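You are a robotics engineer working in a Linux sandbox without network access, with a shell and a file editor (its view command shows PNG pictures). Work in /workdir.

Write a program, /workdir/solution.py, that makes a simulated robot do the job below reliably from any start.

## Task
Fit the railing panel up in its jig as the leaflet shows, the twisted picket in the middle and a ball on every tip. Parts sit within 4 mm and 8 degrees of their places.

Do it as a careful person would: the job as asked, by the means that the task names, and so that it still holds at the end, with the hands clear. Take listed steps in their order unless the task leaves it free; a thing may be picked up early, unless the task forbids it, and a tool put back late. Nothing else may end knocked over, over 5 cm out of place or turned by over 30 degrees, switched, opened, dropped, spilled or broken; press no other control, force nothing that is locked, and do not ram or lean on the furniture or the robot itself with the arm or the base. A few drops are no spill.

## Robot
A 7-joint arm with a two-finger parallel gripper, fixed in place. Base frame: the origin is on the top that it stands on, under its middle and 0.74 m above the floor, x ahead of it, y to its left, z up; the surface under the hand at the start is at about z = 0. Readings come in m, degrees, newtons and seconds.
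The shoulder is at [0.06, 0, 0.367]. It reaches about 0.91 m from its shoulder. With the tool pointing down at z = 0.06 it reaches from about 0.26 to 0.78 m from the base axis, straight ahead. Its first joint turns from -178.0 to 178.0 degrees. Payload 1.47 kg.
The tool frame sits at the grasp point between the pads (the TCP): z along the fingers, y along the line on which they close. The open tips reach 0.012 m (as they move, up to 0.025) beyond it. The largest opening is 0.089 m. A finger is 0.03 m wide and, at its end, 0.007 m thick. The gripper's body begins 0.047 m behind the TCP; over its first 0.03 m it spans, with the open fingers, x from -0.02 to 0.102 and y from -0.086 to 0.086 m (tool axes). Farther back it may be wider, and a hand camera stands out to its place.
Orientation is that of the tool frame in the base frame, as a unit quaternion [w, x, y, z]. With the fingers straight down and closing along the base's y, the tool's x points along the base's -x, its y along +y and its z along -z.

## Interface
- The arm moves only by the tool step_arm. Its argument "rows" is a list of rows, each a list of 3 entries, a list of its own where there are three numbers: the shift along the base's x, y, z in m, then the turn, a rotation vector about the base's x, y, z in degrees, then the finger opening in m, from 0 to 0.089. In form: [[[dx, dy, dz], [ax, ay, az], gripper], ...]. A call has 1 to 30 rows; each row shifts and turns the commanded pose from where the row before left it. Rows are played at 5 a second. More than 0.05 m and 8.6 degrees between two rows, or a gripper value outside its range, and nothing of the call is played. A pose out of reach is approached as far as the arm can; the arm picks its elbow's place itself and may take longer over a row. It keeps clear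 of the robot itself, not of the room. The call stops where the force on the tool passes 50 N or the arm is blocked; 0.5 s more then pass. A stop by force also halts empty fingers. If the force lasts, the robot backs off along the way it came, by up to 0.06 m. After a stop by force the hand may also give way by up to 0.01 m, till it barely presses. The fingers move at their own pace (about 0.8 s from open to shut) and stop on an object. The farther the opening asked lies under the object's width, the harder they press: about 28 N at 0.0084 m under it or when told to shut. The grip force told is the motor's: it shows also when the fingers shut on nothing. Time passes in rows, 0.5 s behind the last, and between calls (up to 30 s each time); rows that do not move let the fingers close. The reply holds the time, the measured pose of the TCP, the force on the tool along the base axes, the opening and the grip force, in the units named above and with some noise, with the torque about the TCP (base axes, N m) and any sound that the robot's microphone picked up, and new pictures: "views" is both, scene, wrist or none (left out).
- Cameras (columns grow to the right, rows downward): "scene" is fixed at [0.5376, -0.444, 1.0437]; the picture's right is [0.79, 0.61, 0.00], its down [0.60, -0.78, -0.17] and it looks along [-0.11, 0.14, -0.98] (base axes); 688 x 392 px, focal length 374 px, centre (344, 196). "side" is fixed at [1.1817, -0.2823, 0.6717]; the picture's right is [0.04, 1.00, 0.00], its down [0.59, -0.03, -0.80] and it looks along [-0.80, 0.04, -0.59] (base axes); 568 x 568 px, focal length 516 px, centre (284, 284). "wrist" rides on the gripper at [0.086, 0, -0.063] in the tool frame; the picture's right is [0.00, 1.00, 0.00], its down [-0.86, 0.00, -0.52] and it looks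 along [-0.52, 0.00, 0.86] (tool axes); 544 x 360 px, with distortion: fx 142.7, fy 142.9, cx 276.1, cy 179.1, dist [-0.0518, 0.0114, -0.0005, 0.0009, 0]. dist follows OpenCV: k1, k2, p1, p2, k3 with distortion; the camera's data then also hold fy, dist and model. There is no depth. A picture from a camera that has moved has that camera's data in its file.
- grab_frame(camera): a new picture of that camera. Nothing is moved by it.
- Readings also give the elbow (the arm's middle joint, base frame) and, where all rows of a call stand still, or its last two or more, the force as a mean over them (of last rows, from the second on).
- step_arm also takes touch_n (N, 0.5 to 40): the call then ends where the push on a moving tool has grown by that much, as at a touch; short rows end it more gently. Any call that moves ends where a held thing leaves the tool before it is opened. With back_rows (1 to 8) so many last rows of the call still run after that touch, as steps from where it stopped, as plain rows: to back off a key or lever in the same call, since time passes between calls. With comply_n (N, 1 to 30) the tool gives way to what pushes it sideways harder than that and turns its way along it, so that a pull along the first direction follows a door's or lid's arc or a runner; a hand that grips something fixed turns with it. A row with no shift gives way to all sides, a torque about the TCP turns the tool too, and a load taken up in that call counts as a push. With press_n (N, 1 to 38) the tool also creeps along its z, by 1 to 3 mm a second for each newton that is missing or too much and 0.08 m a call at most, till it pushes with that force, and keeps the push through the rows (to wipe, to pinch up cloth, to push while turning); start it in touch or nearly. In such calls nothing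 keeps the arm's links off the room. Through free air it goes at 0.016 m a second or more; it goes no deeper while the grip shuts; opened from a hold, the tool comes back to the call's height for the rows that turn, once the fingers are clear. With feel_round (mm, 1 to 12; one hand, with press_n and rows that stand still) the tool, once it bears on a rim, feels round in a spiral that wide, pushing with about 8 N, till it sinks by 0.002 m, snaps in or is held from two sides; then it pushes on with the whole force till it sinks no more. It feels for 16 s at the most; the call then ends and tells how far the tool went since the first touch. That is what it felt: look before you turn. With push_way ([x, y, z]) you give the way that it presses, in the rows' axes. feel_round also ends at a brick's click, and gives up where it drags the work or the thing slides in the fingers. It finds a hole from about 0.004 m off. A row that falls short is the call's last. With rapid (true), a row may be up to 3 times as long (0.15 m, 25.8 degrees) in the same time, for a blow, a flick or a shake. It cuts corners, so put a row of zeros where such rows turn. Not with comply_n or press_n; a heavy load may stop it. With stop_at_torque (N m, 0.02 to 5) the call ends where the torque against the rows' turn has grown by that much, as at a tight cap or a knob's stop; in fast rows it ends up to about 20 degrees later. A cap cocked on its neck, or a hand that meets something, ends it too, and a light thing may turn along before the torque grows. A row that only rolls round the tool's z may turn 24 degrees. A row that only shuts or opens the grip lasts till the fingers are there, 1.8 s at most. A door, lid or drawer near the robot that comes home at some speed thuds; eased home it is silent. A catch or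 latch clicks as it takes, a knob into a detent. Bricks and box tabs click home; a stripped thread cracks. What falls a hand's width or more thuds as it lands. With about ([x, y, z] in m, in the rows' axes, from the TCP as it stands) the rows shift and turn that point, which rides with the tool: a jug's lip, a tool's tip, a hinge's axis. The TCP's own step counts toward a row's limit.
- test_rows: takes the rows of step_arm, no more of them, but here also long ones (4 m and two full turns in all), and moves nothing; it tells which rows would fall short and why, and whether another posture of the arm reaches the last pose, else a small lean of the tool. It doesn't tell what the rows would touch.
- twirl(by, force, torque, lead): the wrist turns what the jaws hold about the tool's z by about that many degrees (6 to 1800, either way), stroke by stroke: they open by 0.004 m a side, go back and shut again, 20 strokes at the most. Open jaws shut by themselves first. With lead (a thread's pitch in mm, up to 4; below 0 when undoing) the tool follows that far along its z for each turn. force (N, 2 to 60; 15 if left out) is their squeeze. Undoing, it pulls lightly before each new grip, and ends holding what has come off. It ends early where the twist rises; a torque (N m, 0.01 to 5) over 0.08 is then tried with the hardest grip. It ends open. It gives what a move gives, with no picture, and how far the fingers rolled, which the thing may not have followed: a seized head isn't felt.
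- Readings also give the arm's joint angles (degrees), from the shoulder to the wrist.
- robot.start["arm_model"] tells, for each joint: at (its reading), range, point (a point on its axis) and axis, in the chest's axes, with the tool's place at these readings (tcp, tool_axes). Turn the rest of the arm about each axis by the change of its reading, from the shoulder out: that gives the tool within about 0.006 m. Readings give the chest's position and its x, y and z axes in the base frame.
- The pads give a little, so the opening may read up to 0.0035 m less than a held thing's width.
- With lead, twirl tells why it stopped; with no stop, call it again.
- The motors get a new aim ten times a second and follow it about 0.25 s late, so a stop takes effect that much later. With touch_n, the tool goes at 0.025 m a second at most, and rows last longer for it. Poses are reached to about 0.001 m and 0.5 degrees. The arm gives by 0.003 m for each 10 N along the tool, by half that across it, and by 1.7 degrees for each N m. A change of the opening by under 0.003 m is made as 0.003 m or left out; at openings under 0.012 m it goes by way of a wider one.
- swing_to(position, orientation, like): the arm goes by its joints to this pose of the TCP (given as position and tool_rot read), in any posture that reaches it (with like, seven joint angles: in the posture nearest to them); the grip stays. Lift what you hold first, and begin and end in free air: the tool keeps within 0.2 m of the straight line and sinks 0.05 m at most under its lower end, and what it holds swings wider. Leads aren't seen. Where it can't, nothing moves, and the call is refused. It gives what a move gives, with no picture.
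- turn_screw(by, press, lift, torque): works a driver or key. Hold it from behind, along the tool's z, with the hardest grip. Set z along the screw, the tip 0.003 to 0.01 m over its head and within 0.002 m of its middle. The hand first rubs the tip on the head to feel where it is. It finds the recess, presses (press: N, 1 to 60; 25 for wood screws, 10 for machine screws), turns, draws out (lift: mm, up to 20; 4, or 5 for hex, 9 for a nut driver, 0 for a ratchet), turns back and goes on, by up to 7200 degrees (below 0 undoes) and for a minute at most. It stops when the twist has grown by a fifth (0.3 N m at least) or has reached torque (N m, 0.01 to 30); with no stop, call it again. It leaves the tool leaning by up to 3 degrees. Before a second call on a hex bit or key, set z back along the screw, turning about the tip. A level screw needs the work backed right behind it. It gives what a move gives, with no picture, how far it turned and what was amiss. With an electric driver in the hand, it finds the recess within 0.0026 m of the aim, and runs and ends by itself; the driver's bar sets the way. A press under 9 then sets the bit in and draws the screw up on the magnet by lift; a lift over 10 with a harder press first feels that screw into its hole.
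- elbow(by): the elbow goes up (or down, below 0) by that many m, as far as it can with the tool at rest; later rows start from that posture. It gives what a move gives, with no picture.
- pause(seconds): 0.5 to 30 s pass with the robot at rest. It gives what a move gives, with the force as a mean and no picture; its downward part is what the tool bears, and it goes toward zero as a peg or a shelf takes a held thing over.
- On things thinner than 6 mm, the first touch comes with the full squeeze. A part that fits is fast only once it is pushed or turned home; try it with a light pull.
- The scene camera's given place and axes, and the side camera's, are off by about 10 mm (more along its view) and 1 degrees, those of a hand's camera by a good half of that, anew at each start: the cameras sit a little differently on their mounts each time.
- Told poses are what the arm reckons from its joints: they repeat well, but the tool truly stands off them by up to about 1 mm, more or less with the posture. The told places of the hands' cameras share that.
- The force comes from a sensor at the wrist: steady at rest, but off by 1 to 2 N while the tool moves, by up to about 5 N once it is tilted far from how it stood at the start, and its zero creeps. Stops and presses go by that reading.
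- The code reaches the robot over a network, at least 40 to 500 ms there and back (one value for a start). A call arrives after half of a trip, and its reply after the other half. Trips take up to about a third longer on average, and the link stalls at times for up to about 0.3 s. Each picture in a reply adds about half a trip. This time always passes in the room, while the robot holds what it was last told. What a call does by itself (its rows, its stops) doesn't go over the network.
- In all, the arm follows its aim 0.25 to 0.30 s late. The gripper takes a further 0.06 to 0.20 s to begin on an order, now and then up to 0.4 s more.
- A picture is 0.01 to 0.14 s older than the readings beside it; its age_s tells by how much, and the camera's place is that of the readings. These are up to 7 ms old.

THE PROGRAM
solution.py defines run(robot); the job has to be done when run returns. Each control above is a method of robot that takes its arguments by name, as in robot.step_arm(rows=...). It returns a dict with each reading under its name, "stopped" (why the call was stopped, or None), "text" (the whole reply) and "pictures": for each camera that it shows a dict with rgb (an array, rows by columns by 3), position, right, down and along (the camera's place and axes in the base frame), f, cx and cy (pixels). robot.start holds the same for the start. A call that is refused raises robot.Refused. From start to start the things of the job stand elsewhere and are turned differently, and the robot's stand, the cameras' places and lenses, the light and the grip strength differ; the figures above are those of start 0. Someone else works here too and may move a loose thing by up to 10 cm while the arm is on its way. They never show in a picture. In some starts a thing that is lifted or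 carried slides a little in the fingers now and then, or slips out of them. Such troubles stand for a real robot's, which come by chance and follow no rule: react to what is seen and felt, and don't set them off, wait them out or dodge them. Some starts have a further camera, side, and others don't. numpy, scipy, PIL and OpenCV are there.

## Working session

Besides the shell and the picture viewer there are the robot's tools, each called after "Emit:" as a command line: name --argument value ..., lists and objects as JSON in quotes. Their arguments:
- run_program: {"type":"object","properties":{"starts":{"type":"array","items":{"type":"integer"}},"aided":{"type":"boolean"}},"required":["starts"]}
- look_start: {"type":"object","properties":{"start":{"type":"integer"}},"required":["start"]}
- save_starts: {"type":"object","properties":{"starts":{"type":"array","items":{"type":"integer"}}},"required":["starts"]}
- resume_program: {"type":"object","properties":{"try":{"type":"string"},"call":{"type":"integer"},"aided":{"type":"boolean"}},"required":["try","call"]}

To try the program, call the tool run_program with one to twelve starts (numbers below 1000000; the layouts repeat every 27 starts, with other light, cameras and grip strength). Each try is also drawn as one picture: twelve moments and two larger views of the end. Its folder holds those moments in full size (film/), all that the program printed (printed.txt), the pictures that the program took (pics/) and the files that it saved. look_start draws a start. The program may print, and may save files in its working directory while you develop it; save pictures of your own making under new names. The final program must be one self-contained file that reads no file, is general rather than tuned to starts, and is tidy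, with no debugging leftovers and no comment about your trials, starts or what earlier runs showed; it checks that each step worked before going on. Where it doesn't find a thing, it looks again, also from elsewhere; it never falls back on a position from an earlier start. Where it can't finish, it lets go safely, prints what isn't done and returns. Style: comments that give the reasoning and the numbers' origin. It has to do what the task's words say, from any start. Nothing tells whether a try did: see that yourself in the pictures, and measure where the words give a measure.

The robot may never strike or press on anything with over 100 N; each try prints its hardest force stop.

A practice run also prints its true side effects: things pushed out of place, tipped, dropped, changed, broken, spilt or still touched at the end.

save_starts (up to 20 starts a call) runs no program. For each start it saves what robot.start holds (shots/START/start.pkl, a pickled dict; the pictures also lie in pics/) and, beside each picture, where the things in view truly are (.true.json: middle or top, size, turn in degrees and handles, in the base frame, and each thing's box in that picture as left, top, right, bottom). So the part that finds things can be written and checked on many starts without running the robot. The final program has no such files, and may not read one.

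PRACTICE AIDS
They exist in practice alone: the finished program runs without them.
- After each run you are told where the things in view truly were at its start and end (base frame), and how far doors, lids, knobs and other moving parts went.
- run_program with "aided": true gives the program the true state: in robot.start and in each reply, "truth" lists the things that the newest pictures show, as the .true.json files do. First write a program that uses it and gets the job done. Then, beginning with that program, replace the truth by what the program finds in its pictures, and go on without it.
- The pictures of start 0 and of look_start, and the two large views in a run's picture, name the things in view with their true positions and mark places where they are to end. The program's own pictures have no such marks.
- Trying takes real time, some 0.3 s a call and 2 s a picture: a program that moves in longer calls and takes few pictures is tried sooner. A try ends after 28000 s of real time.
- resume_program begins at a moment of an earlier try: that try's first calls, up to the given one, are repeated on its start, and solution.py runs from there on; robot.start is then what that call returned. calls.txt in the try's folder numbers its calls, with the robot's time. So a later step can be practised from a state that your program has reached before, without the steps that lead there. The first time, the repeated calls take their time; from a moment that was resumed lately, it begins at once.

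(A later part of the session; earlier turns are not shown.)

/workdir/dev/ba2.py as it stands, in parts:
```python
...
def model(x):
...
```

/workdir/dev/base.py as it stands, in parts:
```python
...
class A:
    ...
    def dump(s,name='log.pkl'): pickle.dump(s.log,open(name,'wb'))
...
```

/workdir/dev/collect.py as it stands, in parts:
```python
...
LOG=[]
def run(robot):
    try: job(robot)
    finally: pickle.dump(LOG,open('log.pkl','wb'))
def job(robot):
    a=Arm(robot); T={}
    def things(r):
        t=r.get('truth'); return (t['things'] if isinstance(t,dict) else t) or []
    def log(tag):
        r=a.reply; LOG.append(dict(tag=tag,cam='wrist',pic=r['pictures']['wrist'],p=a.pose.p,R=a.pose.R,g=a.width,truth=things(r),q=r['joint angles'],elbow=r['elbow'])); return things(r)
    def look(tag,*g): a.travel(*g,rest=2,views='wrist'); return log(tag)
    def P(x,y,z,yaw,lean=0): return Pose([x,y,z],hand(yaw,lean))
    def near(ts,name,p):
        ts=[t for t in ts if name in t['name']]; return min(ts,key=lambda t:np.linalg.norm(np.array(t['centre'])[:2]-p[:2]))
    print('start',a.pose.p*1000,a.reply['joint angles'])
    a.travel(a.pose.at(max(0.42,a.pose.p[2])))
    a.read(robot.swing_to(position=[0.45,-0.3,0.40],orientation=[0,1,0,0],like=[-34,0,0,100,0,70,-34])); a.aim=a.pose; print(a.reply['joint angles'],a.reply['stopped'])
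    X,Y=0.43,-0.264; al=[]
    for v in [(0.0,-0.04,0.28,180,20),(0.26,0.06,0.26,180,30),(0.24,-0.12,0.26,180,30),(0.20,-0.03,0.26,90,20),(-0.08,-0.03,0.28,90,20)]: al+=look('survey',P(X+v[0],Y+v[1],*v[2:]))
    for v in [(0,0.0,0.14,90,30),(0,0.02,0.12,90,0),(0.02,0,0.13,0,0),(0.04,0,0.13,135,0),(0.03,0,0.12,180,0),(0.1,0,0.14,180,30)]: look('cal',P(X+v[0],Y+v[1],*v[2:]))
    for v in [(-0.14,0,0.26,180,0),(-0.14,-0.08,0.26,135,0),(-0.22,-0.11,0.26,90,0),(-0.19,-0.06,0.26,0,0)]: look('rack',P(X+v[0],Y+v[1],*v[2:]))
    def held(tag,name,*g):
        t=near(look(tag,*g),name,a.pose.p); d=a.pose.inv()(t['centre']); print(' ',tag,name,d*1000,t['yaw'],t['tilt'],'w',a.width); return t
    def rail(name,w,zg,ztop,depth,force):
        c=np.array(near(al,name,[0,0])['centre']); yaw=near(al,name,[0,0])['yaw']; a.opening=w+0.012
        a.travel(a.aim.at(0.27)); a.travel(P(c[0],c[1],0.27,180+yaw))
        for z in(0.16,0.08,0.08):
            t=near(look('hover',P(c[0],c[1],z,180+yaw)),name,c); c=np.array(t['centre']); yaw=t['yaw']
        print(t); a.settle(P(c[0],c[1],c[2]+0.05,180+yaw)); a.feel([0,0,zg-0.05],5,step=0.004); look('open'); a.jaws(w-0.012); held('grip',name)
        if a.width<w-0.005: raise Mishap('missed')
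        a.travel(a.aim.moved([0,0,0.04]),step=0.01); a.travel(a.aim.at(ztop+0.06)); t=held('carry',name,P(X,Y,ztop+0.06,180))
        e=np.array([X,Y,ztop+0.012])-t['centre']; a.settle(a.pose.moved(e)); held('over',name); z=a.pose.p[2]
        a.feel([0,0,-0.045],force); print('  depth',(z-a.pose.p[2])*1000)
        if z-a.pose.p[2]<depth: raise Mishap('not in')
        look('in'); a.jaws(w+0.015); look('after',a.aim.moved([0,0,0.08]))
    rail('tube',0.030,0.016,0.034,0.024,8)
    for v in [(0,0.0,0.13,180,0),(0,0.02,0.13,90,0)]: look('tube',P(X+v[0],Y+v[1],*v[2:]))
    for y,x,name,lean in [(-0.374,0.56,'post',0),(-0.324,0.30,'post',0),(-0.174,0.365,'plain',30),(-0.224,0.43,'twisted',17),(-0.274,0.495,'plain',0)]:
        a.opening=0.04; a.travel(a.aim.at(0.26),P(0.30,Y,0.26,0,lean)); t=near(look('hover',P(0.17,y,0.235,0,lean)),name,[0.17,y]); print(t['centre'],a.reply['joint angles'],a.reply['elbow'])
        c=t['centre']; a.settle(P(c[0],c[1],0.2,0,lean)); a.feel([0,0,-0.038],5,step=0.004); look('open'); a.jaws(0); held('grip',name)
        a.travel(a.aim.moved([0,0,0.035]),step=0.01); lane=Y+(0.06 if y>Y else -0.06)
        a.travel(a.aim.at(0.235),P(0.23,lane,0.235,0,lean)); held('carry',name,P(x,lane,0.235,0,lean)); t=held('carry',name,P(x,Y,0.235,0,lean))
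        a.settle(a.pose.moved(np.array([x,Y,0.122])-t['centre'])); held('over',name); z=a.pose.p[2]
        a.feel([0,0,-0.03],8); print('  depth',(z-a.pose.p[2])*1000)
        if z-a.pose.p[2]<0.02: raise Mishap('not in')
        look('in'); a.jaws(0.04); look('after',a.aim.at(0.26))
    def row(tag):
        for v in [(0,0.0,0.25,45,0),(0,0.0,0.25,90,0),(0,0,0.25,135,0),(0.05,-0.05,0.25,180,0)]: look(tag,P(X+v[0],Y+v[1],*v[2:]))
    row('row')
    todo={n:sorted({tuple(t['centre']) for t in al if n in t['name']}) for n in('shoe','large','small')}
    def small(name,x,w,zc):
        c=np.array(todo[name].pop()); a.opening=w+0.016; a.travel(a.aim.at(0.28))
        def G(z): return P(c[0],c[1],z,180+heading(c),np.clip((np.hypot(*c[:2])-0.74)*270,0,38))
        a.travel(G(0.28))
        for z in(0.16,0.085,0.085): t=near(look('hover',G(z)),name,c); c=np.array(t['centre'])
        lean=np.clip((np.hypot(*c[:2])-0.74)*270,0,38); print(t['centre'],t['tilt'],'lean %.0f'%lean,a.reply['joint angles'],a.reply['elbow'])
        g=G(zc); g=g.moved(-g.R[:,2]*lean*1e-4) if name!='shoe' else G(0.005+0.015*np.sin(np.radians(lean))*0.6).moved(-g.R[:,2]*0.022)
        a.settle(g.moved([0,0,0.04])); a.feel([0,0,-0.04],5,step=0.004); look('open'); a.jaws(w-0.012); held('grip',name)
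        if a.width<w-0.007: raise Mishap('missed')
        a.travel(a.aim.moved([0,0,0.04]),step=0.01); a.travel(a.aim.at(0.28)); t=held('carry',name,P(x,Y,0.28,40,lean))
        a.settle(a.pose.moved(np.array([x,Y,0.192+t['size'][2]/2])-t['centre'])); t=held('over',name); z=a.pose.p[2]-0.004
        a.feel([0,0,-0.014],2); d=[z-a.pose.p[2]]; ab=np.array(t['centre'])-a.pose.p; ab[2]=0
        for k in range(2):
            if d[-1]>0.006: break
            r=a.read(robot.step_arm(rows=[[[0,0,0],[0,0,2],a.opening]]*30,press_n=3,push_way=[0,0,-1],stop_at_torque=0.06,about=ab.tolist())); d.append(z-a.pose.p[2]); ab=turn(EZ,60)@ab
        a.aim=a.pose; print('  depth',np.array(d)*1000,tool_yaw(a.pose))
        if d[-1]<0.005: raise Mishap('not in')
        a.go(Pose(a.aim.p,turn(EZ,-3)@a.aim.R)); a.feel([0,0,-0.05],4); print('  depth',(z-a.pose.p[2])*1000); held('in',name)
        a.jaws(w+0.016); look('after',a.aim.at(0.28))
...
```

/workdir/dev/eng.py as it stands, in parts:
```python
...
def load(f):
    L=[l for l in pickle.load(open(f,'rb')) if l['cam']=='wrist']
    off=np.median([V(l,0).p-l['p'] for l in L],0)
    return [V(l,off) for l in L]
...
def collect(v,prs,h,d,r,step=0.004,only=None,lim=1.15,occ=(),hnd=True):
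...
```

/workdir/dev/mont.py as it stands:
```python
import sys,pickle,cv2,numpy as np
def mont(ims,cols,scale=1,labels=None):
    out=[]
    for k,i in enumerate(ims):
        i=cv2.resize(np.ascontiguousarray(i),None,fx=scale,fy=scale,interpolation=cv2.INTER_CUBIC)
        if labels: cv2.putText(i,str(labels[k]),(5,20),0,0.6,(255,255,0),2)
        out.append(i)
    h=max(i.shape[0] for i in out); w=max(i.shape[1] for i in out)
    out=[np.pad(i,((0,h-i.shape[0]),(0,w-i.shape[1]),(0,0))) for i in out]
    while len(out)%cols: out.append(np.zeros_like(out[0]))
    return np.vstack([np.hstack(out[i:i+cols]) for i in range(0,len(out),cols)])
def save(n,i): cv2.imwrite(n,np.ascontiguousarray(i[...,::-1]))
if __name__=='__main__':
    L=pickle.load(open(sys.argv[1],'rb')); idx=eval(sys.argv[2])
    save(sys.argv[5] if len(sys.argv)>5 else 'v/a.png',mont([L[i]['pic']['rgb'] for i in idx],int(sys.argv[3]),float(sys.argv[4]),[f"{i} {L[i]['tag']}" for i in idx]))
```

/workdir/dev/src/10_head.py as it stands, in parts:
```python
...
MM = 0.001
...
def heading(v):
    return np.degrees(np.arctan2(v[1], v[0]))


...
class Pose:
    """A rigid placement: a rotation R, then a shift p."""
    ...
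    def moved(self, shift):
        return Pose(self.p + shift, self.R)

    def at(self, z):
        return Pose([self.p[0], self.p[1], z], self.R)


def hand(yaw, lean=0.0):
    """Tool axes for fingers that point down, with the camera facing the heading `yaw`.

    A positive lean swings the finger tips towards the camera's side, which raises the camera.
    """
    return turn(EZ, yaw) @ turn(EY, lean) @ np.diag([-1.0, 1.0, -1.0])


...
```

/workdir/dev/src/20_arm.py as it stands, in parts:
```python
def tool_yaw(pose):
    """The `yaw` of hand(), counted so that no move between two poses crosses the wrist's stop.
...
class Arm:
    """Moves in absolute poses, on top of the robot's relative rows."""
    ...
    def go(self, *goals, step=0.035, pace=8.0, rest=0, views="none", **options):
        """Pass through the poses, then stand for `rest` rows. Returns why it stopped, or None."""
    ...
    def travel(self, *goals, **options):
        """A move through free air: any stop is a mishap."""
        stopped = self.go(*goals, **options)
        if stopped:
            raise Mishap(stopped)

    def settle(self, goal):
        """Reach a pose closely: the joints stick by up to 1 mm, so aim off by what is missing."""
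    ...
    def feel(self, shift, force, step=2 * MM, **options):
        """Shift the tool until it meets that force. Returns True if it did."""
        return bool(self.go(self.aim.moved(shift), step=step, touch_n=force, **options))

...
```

View /workdir/v/a.png

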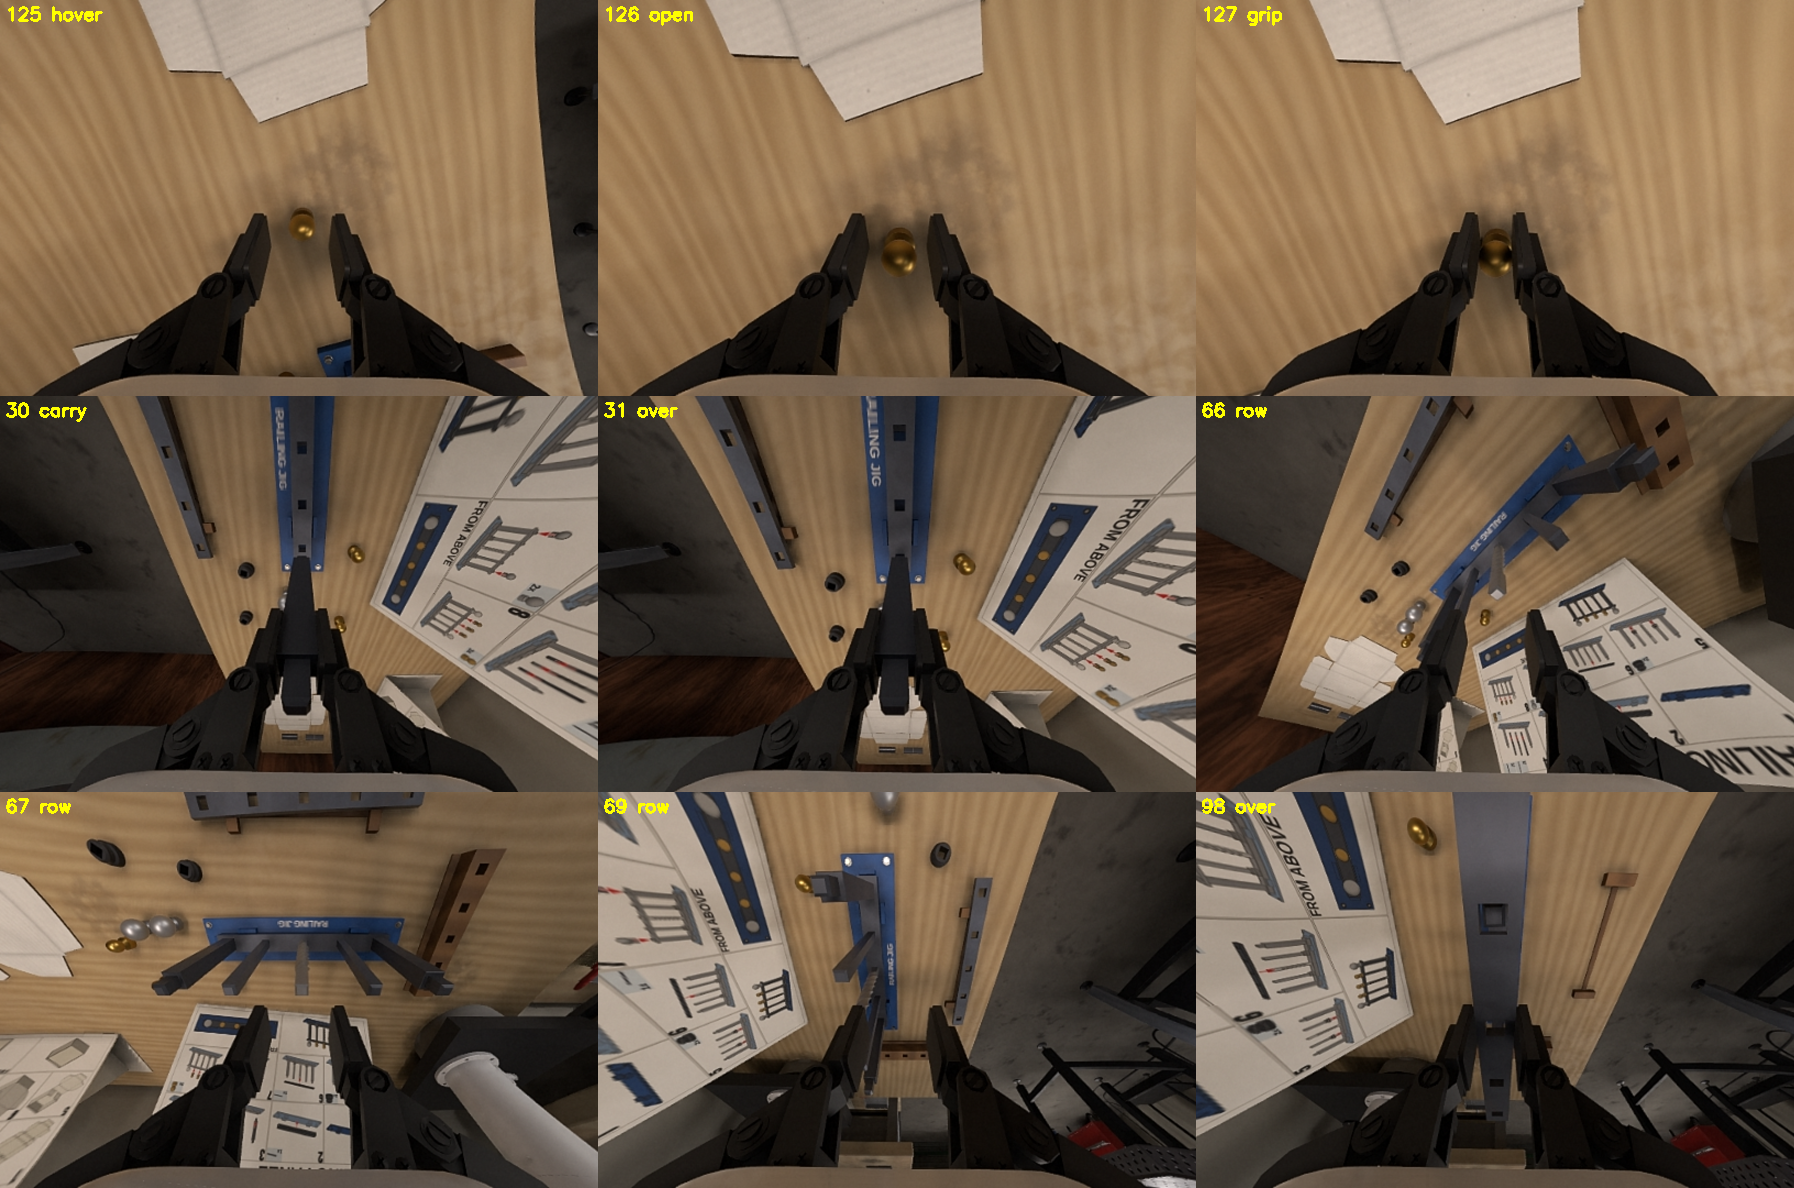

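```bash
cd /workdir; ls runs/018_start1/pics | grep json | sed -n 124,130p; python3 -c "
import json,glob
for f in sorted(glob.glob('runs/018_start1/pics/*wrist.json'))[125:128]: print(f,{k:v for k,v in json.load(open(f)).items() if k in('position','time_s','time')})"; sed -n 300,318p runs/018_start1/calls.txt | tr '\n' ';'; cat dev/src/10_head.py dev/src/20_arm.py > solution.py; cat >> solution.py <<'E'
np.set_printoptions(suppress=True,linewidth=170,precision=1)
def run(robot):
    a=Arm(robot); print(a.pose.p*1000)
    c=np.array([0.779,-0.263,0.029]); g=Pose(c,hand(180+heading(c),22.2)); g=g.moved(-g.R[:,2]*22e-4)
    a.settle(g.moved([0,0,0.04])); print(a.pose.p*1000,a.aim.p*1000); print(a.go(a.aim.moved([0,0,-0.04]),step=0.004,touch_n=5)); print(a.reply['text'][:700])
    a.go(rest=2); print(a.pose.p*1000,a.force)
E
```

```text
324_wrist.json
330_wrist.json
332_wrist.json
335_wrist.json
336_wrist.json
337_wrist.json
343_wrist.json
runs/018_start1/pics/336_wrist.json {'position': [0.8328, -0.281, 0.1747]}
runs/018_start1/pics/337_wrist.json {'position': [0.8328, -0.2809, 0.1747]}
runs/018_start1/pics/343_wrist.json {'position': [0.8382, -0.2824, 0.1398]}
300 619.6 s step_arm;301 624.1 s step_arm;302 625.9 s step_arm;303 627.4 s step_arm;304 628.8 s step_arm;305 630.0 s step_arm;306 632.2 s step_arm;307 636.3 s step_arm;308 637.4 s step_arm;309 638.9 s step_arm;310 640.2 s step_arm;311 642.4 s step_arm;312 644.0 s step_arm;313 645.2 s step_arm;314 649.2 s step_arm;315 651.3 s step_arm;316 653.3 s step_arm;317 654.9 s step_arm;318 656.5 s step_arm;
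```

```bash
cd /workdir; ls runs/018_start1/pics | tail -1; ls runs/018_start1/pics | head -4; head -5 runs/018_start1/calls.txt;  sed -n 285,312p runs/018_start1/calls.txt | tr '\n' ';'; cat runs/018_start1/pics/337_wrist.json
```

```text
419_wrist.png
000_scene.json
000_scene.png
000_side.json
000_side.png
1 1.2 s step_arm
2 4.8 s swing_to
3 6.8 s step_arm
4 9.8 s step_arm
5 12.5 s step_arm
285 591.2 s step_arm;286 592.6 s step_arm;287 596.6 s step_arm;288 598.6 s step_arm;289 600.6 s step_arm;290 602.2 s step_arm;291 603.8 s step_arm;292 605.2 s step_arm;293 606.6 s step_arm;294 608.1 s step_arm;295 611.0 s step_arm;296 612.3 s step_arm;297 614.5 s step_arm;298 615.7 s step_arm;299 617.5 s step_arm;300 619.6 s step_arm;301 624.1 s step_arm;302 625.9 s step_arm;303 627.4 s step_arm;304 628.8 s step_arm;305 630.0 s step_arm;306 632.2 s step_arm;307 636.3 s step_arm;308 637.4 s step_arm;309 638.9 s step_arm;310 640.2 s step_arm;311 642.4 s step_arm;312 644.0 s step_arm;{"position": [0.8328, -0.2809, 0.1747], "right": [-0.3241, -0.946, 0.0018], "down": [-0.9346, 0.3205, 0.1537], "along": [-0.146, 0.0482, -0.9881], "f": 142.7, "cx": 276.1, "cy": 179.1, "fy": 142.9, "dist": [-0.0518, 0.0114, -0.0005, 0.0009, 0], "model": "radial", "age_s": 0.048}
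```

Emit:
resume_program --try "018_start1" --call 290

```text
start 1: the program ran to its end; ended at 608 s after 3 calls; force stops 0; side effects: rl ball4 is still touched; picture: runs/019_start1/film.png
truly, at the start (base frame, m): punched tube rail middle [0.413, -0.355, 0.01], turned -6.0 degrees; punched flat rail middle [0.429, -0.447, 0.016], turned 2.0 degrees; end post middle [0.17, -0.374, 0.098], turned 0.0 degrees; end post middle [0.17, -0.324, 0.098], turned 0.0 degrees; plain picket middle [0.17, -0.274, 0.094], turned 0.0 degrees; twisted picket middle [0.17, -0.224, 0.094], turned 0.0 degrees; plain picket middle [0.17, -0.174, 0.094], turned 0.0 degrees; cast picket shoe middle [0.607, -0.374, 0.012], turned -21.0 degrees; cast picket shoe middle [0.724, -0.396, 0.012], turned -39.0 degrees; large ball finial middle [0.666, -0.296, 0.026], turned 1.0 degrees; small ball finial middle [0.572, -0.169, 0.02], turned 23.0 degrees; small ball finial middle [0.779, -0.263, 0.02], turned 13.0 degrees; small ball finial middle [0.736, -0.178, 0.02], turned 20.0 degrees; large ball finial middle [0.718, -0.292, 0.026], turned 1.0 degrees
truly, at the end (base frame, m): punched tube rail middle [0.43, -0.264, 0.018], turned 0.0 degrees; punched flat rail middle [0.43, -0.265, 0.172], turned 0.0 degrees; end post middle [0.56, -0.265, 0.098], turned 3.0 degrees; end post middle [0.3, -0.265, 0.098], turned 3.0 degrees; plain picket middle [0.495, -0.265, 0.098], turned 2.0 degrees; twisted picket middle [0.43, -0.265, 0.098], turned 0.0 degrees; plain picket middle [0.365, -0.265, 0.098], turned 1.0 degrees; cast picket shoe middle [0.365, -0.265, 0.04], turned -89.0 degrees; cast picket shoe middle [0.495, -0.264, 0.04], turned -89.0 degrees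; large ball finial middle [0.3, -0.265, 0.202], turned -87.0 degrees; small ball finial middle [0.572, -0.169, 0.02], turned 23.0 degrees; small ball finial middle [0.779, -0.263, 0.02], turned 13.0 degrees; small ball finial middle [0.736, -0.178, 0.02], turned 20.0 degrees; large ball finial middle [0.56, -0.266, 0.202], turned -87.0 degrees; leaflet middle [0.49, 0.003, 0.133], turned -6.0 degrees
[ 779.2 -263.2   85.1]
[ 778.3 -262.8   70.9] [ 778.2 -262.7   71. ]
None
time: 606.6
position: [0.7878, -0.2663, 0.0496]
tool_rot: [0.031, 0.966, -0.156, 0.203]
wrist_force: [-0.5, 0.0, -0.7]
wrist_torque: [-0.02, -0.13, -0.01]
grip_width: 0.0403
finger_force: 0.0
joint angles: [-20.2, 72.1, 0.0, 58.3, 2.2, 26.0, -3.6]
elbow: [0.3368, -0.1021, 0.4069]
joints allow a turn about the tool's z of: [200.0, -200.0]
the forearm leant on something, up to 32 N
chest position: [-0.0001, -0.0, 0.3668]
chest axes: [[1.0, 0.0, 0.0006], [0.0, 1.0, -0.0003], [-0.0006, 0.0003, 1.0]]
[ 787.8 -266.4   49.6] [-0.5  0.1 -0.6]
```

```bash
cd /workdir; python3 - <<'E'
import pickle
d=pickle.load(open('shots/1/start.pkl','rb')); print(d.keys()); print(d['arm_model']); print(d['joint angles'],d['position'])
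E
ls runs/019_start1/film | tail -3; cat dev/src/10_head.py dev/src/20_arm.py > solution.py; cat >> solution.py <<'E'
import pickle
def run(robot):
    a=Arm(robot); L=[]
    def s():
        for c in('side','scene'): L.append(dict(tag=c,pic=robot.grab_frame(camera=c)['pictures'][c],q=a.reply['joint angles'],p=a.pose.p,R=a.pose.R))
    s(); a.travel(a.aim.at(0.3)); a.travel(Pose([0.6,-0.2,0.3],hand(180)),Pose([0.5,-0.264,0.25],hand(90)),rest=2); s()
    pickle.dump(L,open('log.pkl','wb'))
E
```

```text
dict_keys(['stopped', 'text', 'time', 'position', 'tool_rot', 'wrist_force', 'wrist_torque', 'grip_width', 'finger_force', 'joint angles', 'elbow', 'chest position', 'chest axes', 'pictures', 'arm_model'])
{'at': [-87.28, -8.76, 2.98, 120.81, 0.55, 68.01, 95.52], 'range': [[-175.0, 175.0], [-116.0, 118.0], [-175.0, 175.0], [-3.0, 181.0], [-175.0, 175.0], [-95.0, 178.0], [-175.0, 175.0]], 'point': [[0.06, 0.0, 0.0], [0.06, 0.0, 0.0], [0.0579, 0.0446, 0.2896], [0.0631, -0.0071, 0.2976], [0.0969, -0.3519, 0.2407], [0.0969, -0.3519, 0.2407], [0.1042, -0.4275, 0.1436]], 'axis': [[0.0, 0.0, 1.0], [0.9989, 0.0474, 0.0], [-0.0072, 0.1521, 0.9883], [0.9951, 0.0988, -0.0079], [0.0886, -0.9225, -0.3757], [0.9955, 0.0952, 0.001], [0.0009, 0.0014, -1.0]], 'slides': [False, False, False, False, False, False, False], 'tcp': [0.1043, -0.4272, -0.0062], 'tool_axes': [[-1.0, 0.001, -0.0009], [0.001, 1.0, 0.0014], [0.0009, 0.0014, -1.0]]}
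[-87.3, -8.8, 3.0, 120.8, 0.6, 68.0, 95.5] [0.1044, -0.4273, 0.3607]
09_406s.png
10_501s.png
11_608s.png
```

Emit:
resume_program --try "018_start1" --call 290

```text
start 1: the program ran to its end; ended at 612 s after 6 calls; force stops 0; side effects: none; picture: runs/020_start1/film.png
truly, at the start (base frame, m): punched tube rail middle [0.413, -0.355, 0.01], turned -6.0 degrees; punched flat rail middle [0.429, -0.447, 0.016], turned 2.0 degrees; end post middle [0.17, -0.374, 0.098], turned 0.0 degrees; end post middle [0.17, -0.324, 0.098], turned 0.0 degrees; plain picket middle [0.17, -0.274, 0.094], turned 0.0 degrees; twisted picket middle [0.17, -0.224, 0.094], turned 0.0 degrees; plain picket middle [0.17, -0.174, 0.094], turned 0.0 degrees; cast picket shoe middle [0.607, -0.374, 0.012], turned -21.0 degrees; cast picket shoe middle [0.724, -0.396, 0.012], turned -39.0 degrees; large ball finial middle [0.666, -0.296, 0.026], turned 1.0 degrees; small ball finial middle [0.572, -0.169, 0.02], turned 23.0 degrees; small ball finial middle [0.779, -0.263, 0.02], turned 13.0 degrees; small ball finial middle [0.736, -0.178, 0.02], turned 20.0 degrees; large ball finial middle [0.718, -0.292, 0.026], turned 1.0 degrees
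truly, at the end (base frame, m): punched tube rail middle [0.43, -0.264, 0.018], turned 0.0 degrees; punched flat rail middle [0.43, -0.264, 0.172], turned 0.0 degrees; end post middle [0.56, -0.264, 0.098], turned 3.0 degrees; end post middle [0.3, -0.265, 0.098], turned 3.0 degrees; plain picket middle [0.495, -0.264, 0.098], turned 2.0 degrees; twisted picket middle [0.43, -0.264, 0.098], turned 0.0 degrees; plain picket middle [0.365, -0.264, 0.098], turned 1.0 degrees; cast picket shoe middle [0.365, -0.265, 0.04], turned -89.0 degrees; cast picket shoe middle [0.495, -0.264, 0.04], turned -89.0 degrees; large ball finial middle [0.3, -0.265, 0.202], turned -87.0 degrees; small ball finial middle [0.572, -0.169, 0.02], turned 23.0 degrees; small ball finial middle [0.779, -0.263, 0.02], turned 13.0 degrees; small ball finial middle [0.736, -0.178, 0.02], turned 20.0 degrees; large ball finial middle [0.56, -0.265, 0.202], turned -87.0 degrees; leaflet middle [0.49, 0.003, 0.133], turned -6.0 degrees
```

```bash
cd /workdir; cat > dev/fk.py <<'E'
import numpy as np
from scipy.spatial.transform import Rotation as Rot
def fk(model,q,chest=np.array([0,0,0.367])):
    P=np.array(model['point']+[model['tcp']],float); A=np.array(model['axis'],float); 
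    for j in range(7):
        R=Rot.from_rotvec(A[j]/np.linalg.norm(A[j])*np.radians(q[j]-model['at'][j])).as_matrix()
        P[j+1:]=P[j]+(P[j+1:]-P[j])@R.T; A[j+1:]=A[j+1:]@R.T
    return P+chest,A
E
python3 - <<'E'
import sys; sys.path.insert(0,'dev')
from mont import *; from fk import *
np.set_printoptions(suppress=True,precision=3)
m=pickle.load(open('shots/1/start.pkl','rb'))['arm_model']
L=pickle.load(open('runs/020_start1/log.pkl','rb')); ims=[]
print(fk(m,[0]*7)[0]); print(fk(m,[-20.2, 72.1, 0.0, 58.3, 2.2, 26.0, -3.6])[0])
for l in L:
    P,A=fk(m,l['q']); p=l['pic']; q=(P-p['position'])@np.array([p['right'],p['down'],p['along']]).T; uv=q[:,:2]/q[:,2:]*p['f']+[p['cx'],p['cy']]
    im=p['rgb'].copy(); cv2.polylines(im,[uv.astype(np.int32)],False,(255,0,0),1)
    for u,z in zip(uv,q[:,2]): cv2.circle(im,tuple(u.astype(int)),int(0.05*p['f']/z),(0,255,0),1)
    ims.append(im)
save('v/a.png',mont([ims[0],ims[2],ims[1],ims[3]],2,1.1))
E
```

```text
[[ 0.06   0.     0.367]
 [ 0.06   0.     0.367]
 [ 0.06   0.     0.66 ]
 [ 0.113  0.     0.66 ]
 [ 0.035  0.     1.002]
 [ 0.035  0.     1.002]
 [-0.041 -0.     1.099]
 [-0.041 -0.     1.249]]
[[ 0.06   0.     0.367]
 [ 0.06   0.     0.367]
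 [ 0.322 -0.096  0.457]
 [ 0.337 -0.102  0.407]
 [ 0.629 -0.209  0.244]
 [ 0.629 -0.209  0.244]
 [ 0.73  -0.248  0.186]
 [ 0.787 -0.266  0.048]]
```

View /workdir/v/a.png

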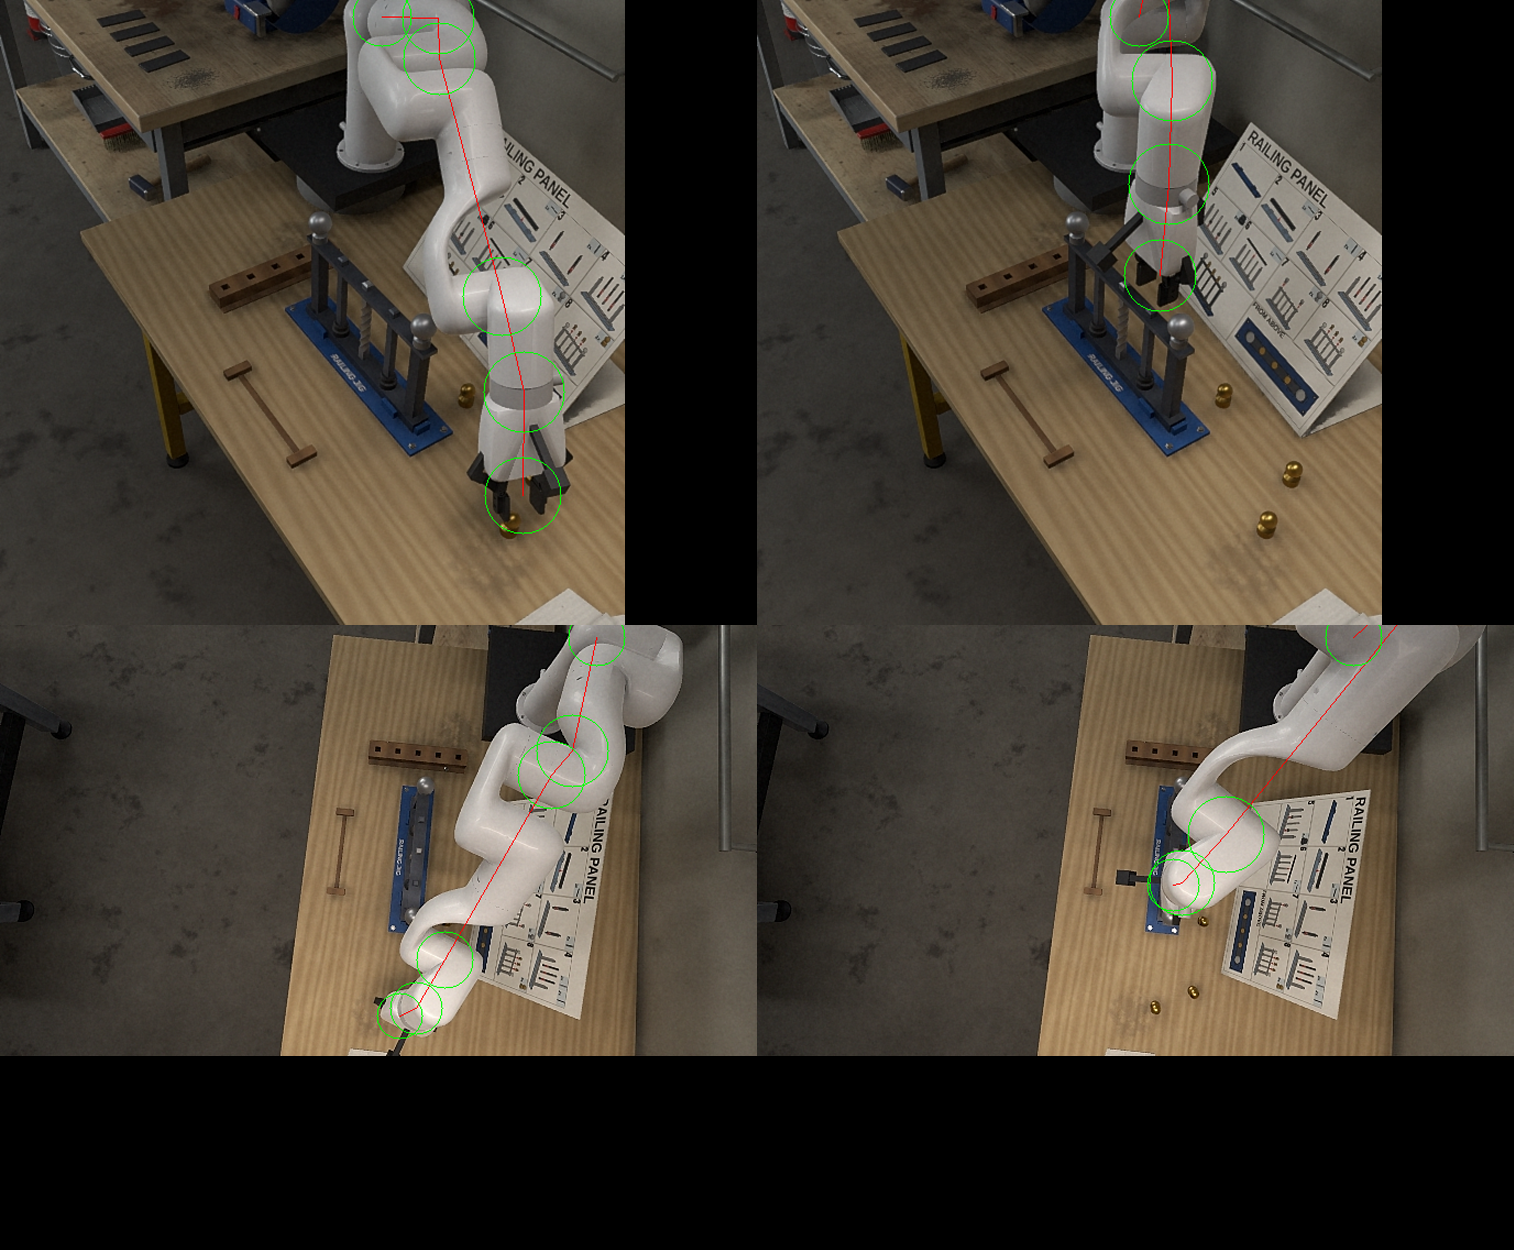

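```bash
cd /workdir; python3 dev/mont.py runs/018_start1/log.pkl "[12,14,26,27,29,42,45,50,53]" 3 1.0 v/a.png; python3 - <<'E'
import pickle,numpy as np
x,h,D=pickle.load(open('dev/ba2.pkl','rb')); print(np.round(x,1))
E
```

```text
[ 4.301e+02 -2.640e+02  1.000e-01 -0.000e+00  3.592e+02  7.960e+01
  6.600e+00  9.810e+01  3.190e+01  1.720e+01  6.000e+00  1.550e+01
  1.518e+02  2.390e+01  4.187e+02 -3.627e+02 -3.800e+00  2.997e+02
  3.030e+01  1.900e+01  6.510e+01  1.300e+02  1.160e+01  1.140e+01
 -0.000e+00]
```

View /workdir/v/a.png

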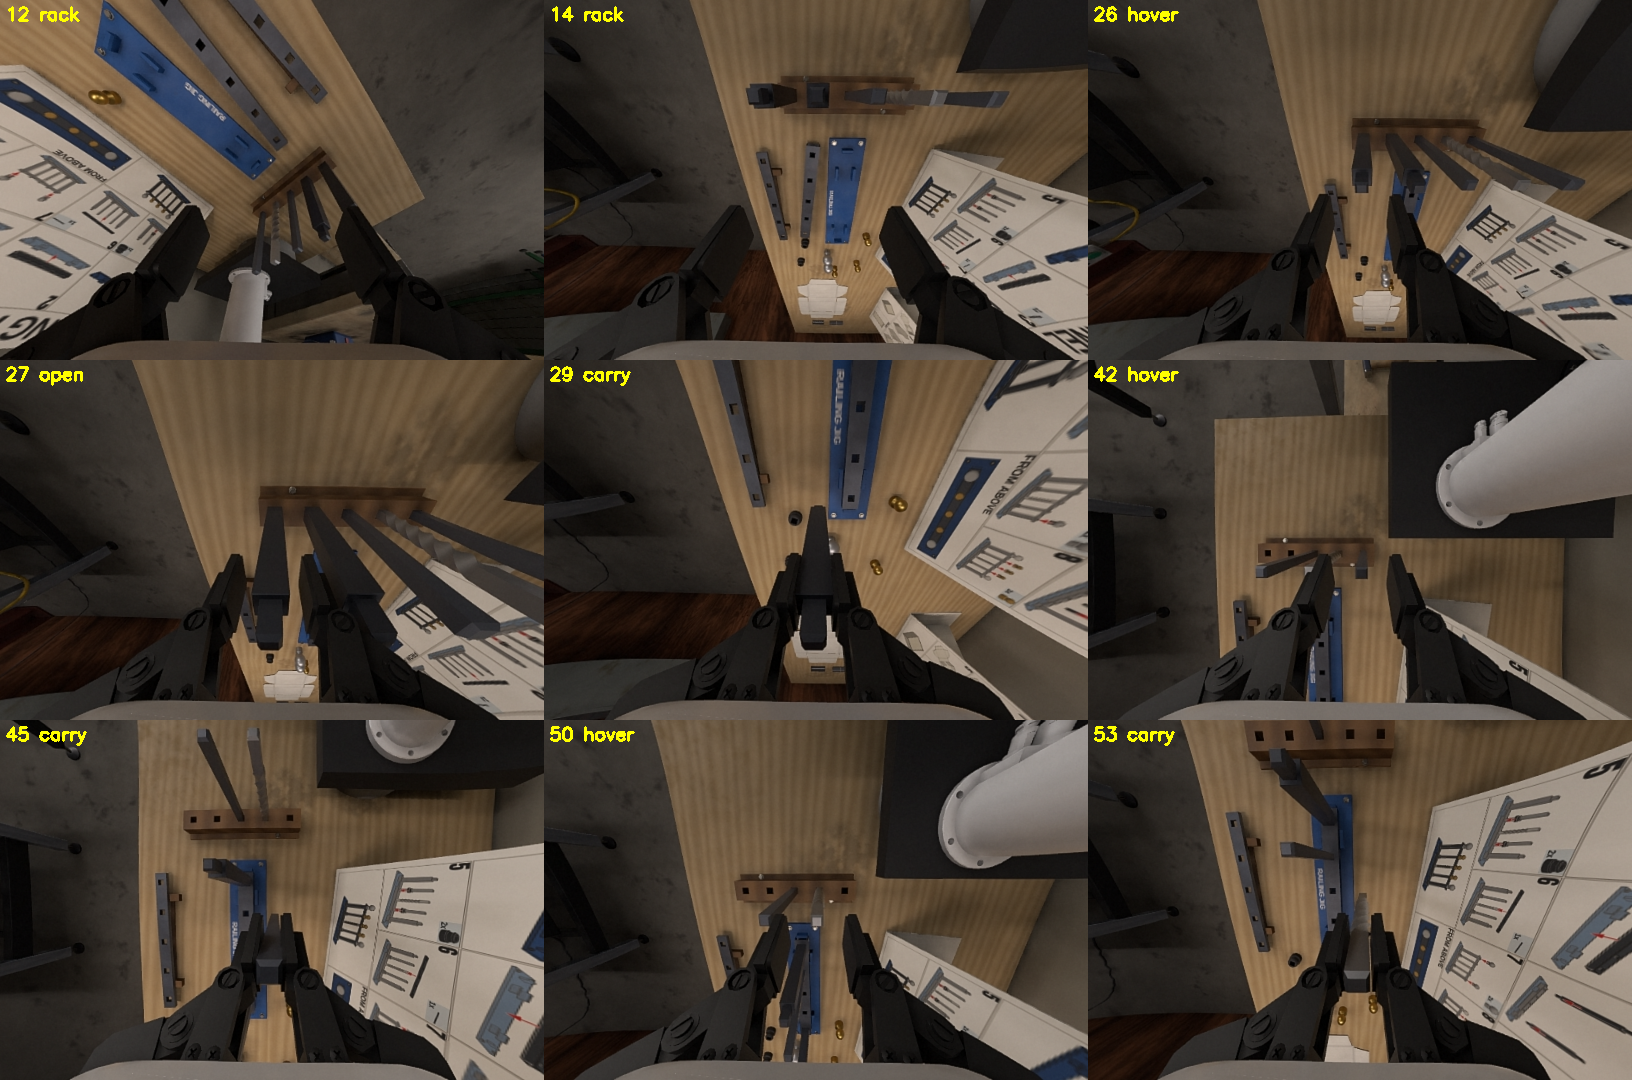

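```bash
cd /workdir; python3 - <<'E'
s=open('dev/collect.py').read()
s=s.replace("[(0.0,-0.04,0.28,180,20),(0.26,0.06,0.26,180,30),(0.24,-0.12,0.26,180,30),(0.20,-0.03,0.26,90,20),(-0.08,-0.03,0.28,90,20)]","[(0.0,-0.04,0.28,180,20),(0.17,0.08,0.26,180,25),(0.17,-0.12,0.26,180,25),(0.24,0.06,0.27,90,20),(-0.04,0.02,0.28,90,20)]")
s=s.replace("[(-0.14,0,0.26,180,0),(-0.14,-0.08,0.26,135,0),(-0.22,-0.11,0.26,90,0),(-0.19,-0.06,0.26,0,0)]","[(-0.2,-0.03,0.26,180,0),(-0.20,-0.06,0.26,135,0),(-0.19,-0.03,0.26,0,0)]")
s=s.replace("print(' ',tag,name,d*1000,t['yaw'],t['tilt'],'w',a.width); return t","""
        if tag=='grip': T['d']=d; T['w']=a.width
        elif tag!='in' and (np.linalg.norm(d-T['d'])>0.002 or abs(a.width-T['w'])>0.0006): print('  SLIP',len(LOG)-1,tag,name,T['d']*1000,d*1000,t['yaw'],t['tilt'],'w',a.width); T['d']=d; T['w']=a.width
        return t""")
s=s.replace("; \n        if tag","\n        if tag")
s=s.replace("""        a.feel([0,0,-0.045],force); print('  depth',(z-a.pose.p[2])*1000)
""","""        g=a.aim
        for o in [(0,0),(1.2,0),(-1.2,0),(0,1.2),(0,-1.2)]:
            a.settle(g.moved([o[0]*MM,o[1]*MM,0])); a.feel([0,0,-0.045],force); print(name,o,'depth %.1f'%((z-a.pose.p[2])*1000),a.reply['wrist_torque'])
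            if z-a.pose.p[2]>depth: break
            a.go(a.aim.at(z))
""")
s=s.replace("print(t); a.settle","a.settle").replace("; print(t['centre'],a.reply['joint angles'],a.reply['elbow'])","").replace("; print(t['centre'],t['tilt'],'lean %.0f'%lean,a.reply['joint angles'],a.reply['elbow'])","")
s=s.replace("print('  depth',(z-a.pose.p[2])*1000)\n        if z-a.pose.p[2]<0.02","\n        if z-a.pose.p[2]<0.02").replace("print('  depth',np.array(d)*1000,tool_yaw(a.pose))","pass").replace("print('  depth',(z-a.pose.p[2])*1000); held('in',name)","held('in',name)")
s=s.replace("c=np.array(todo[name].pop());","c=np.array(todo[name].pop())\n        if np.hypot(*c[:2])>0.765: return\n       ")
s=s.replace("    try: job(robot)\n","    try: job(robot)\n    except Mishap as e: print('MISHAP',len(LOG),e)\n")
s=s.replace("    def things(r):","""    rd=a.read
    def read(r):
        for l in r['text'].split('\\n'):
            if ':' not in l or 'sound' in l or 'hear' in l: print('TEXT',len(LOG),l)
        return rd(r)
    a.read=read
    def things(r):""")
open('dev/collect.py','w').write(s)
E
cat dev/src/10_head.py dev/src/20_arm.py dev/collect.py > solution.py; python3 -m py_compile solution.py
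```

```text
(no output)
```

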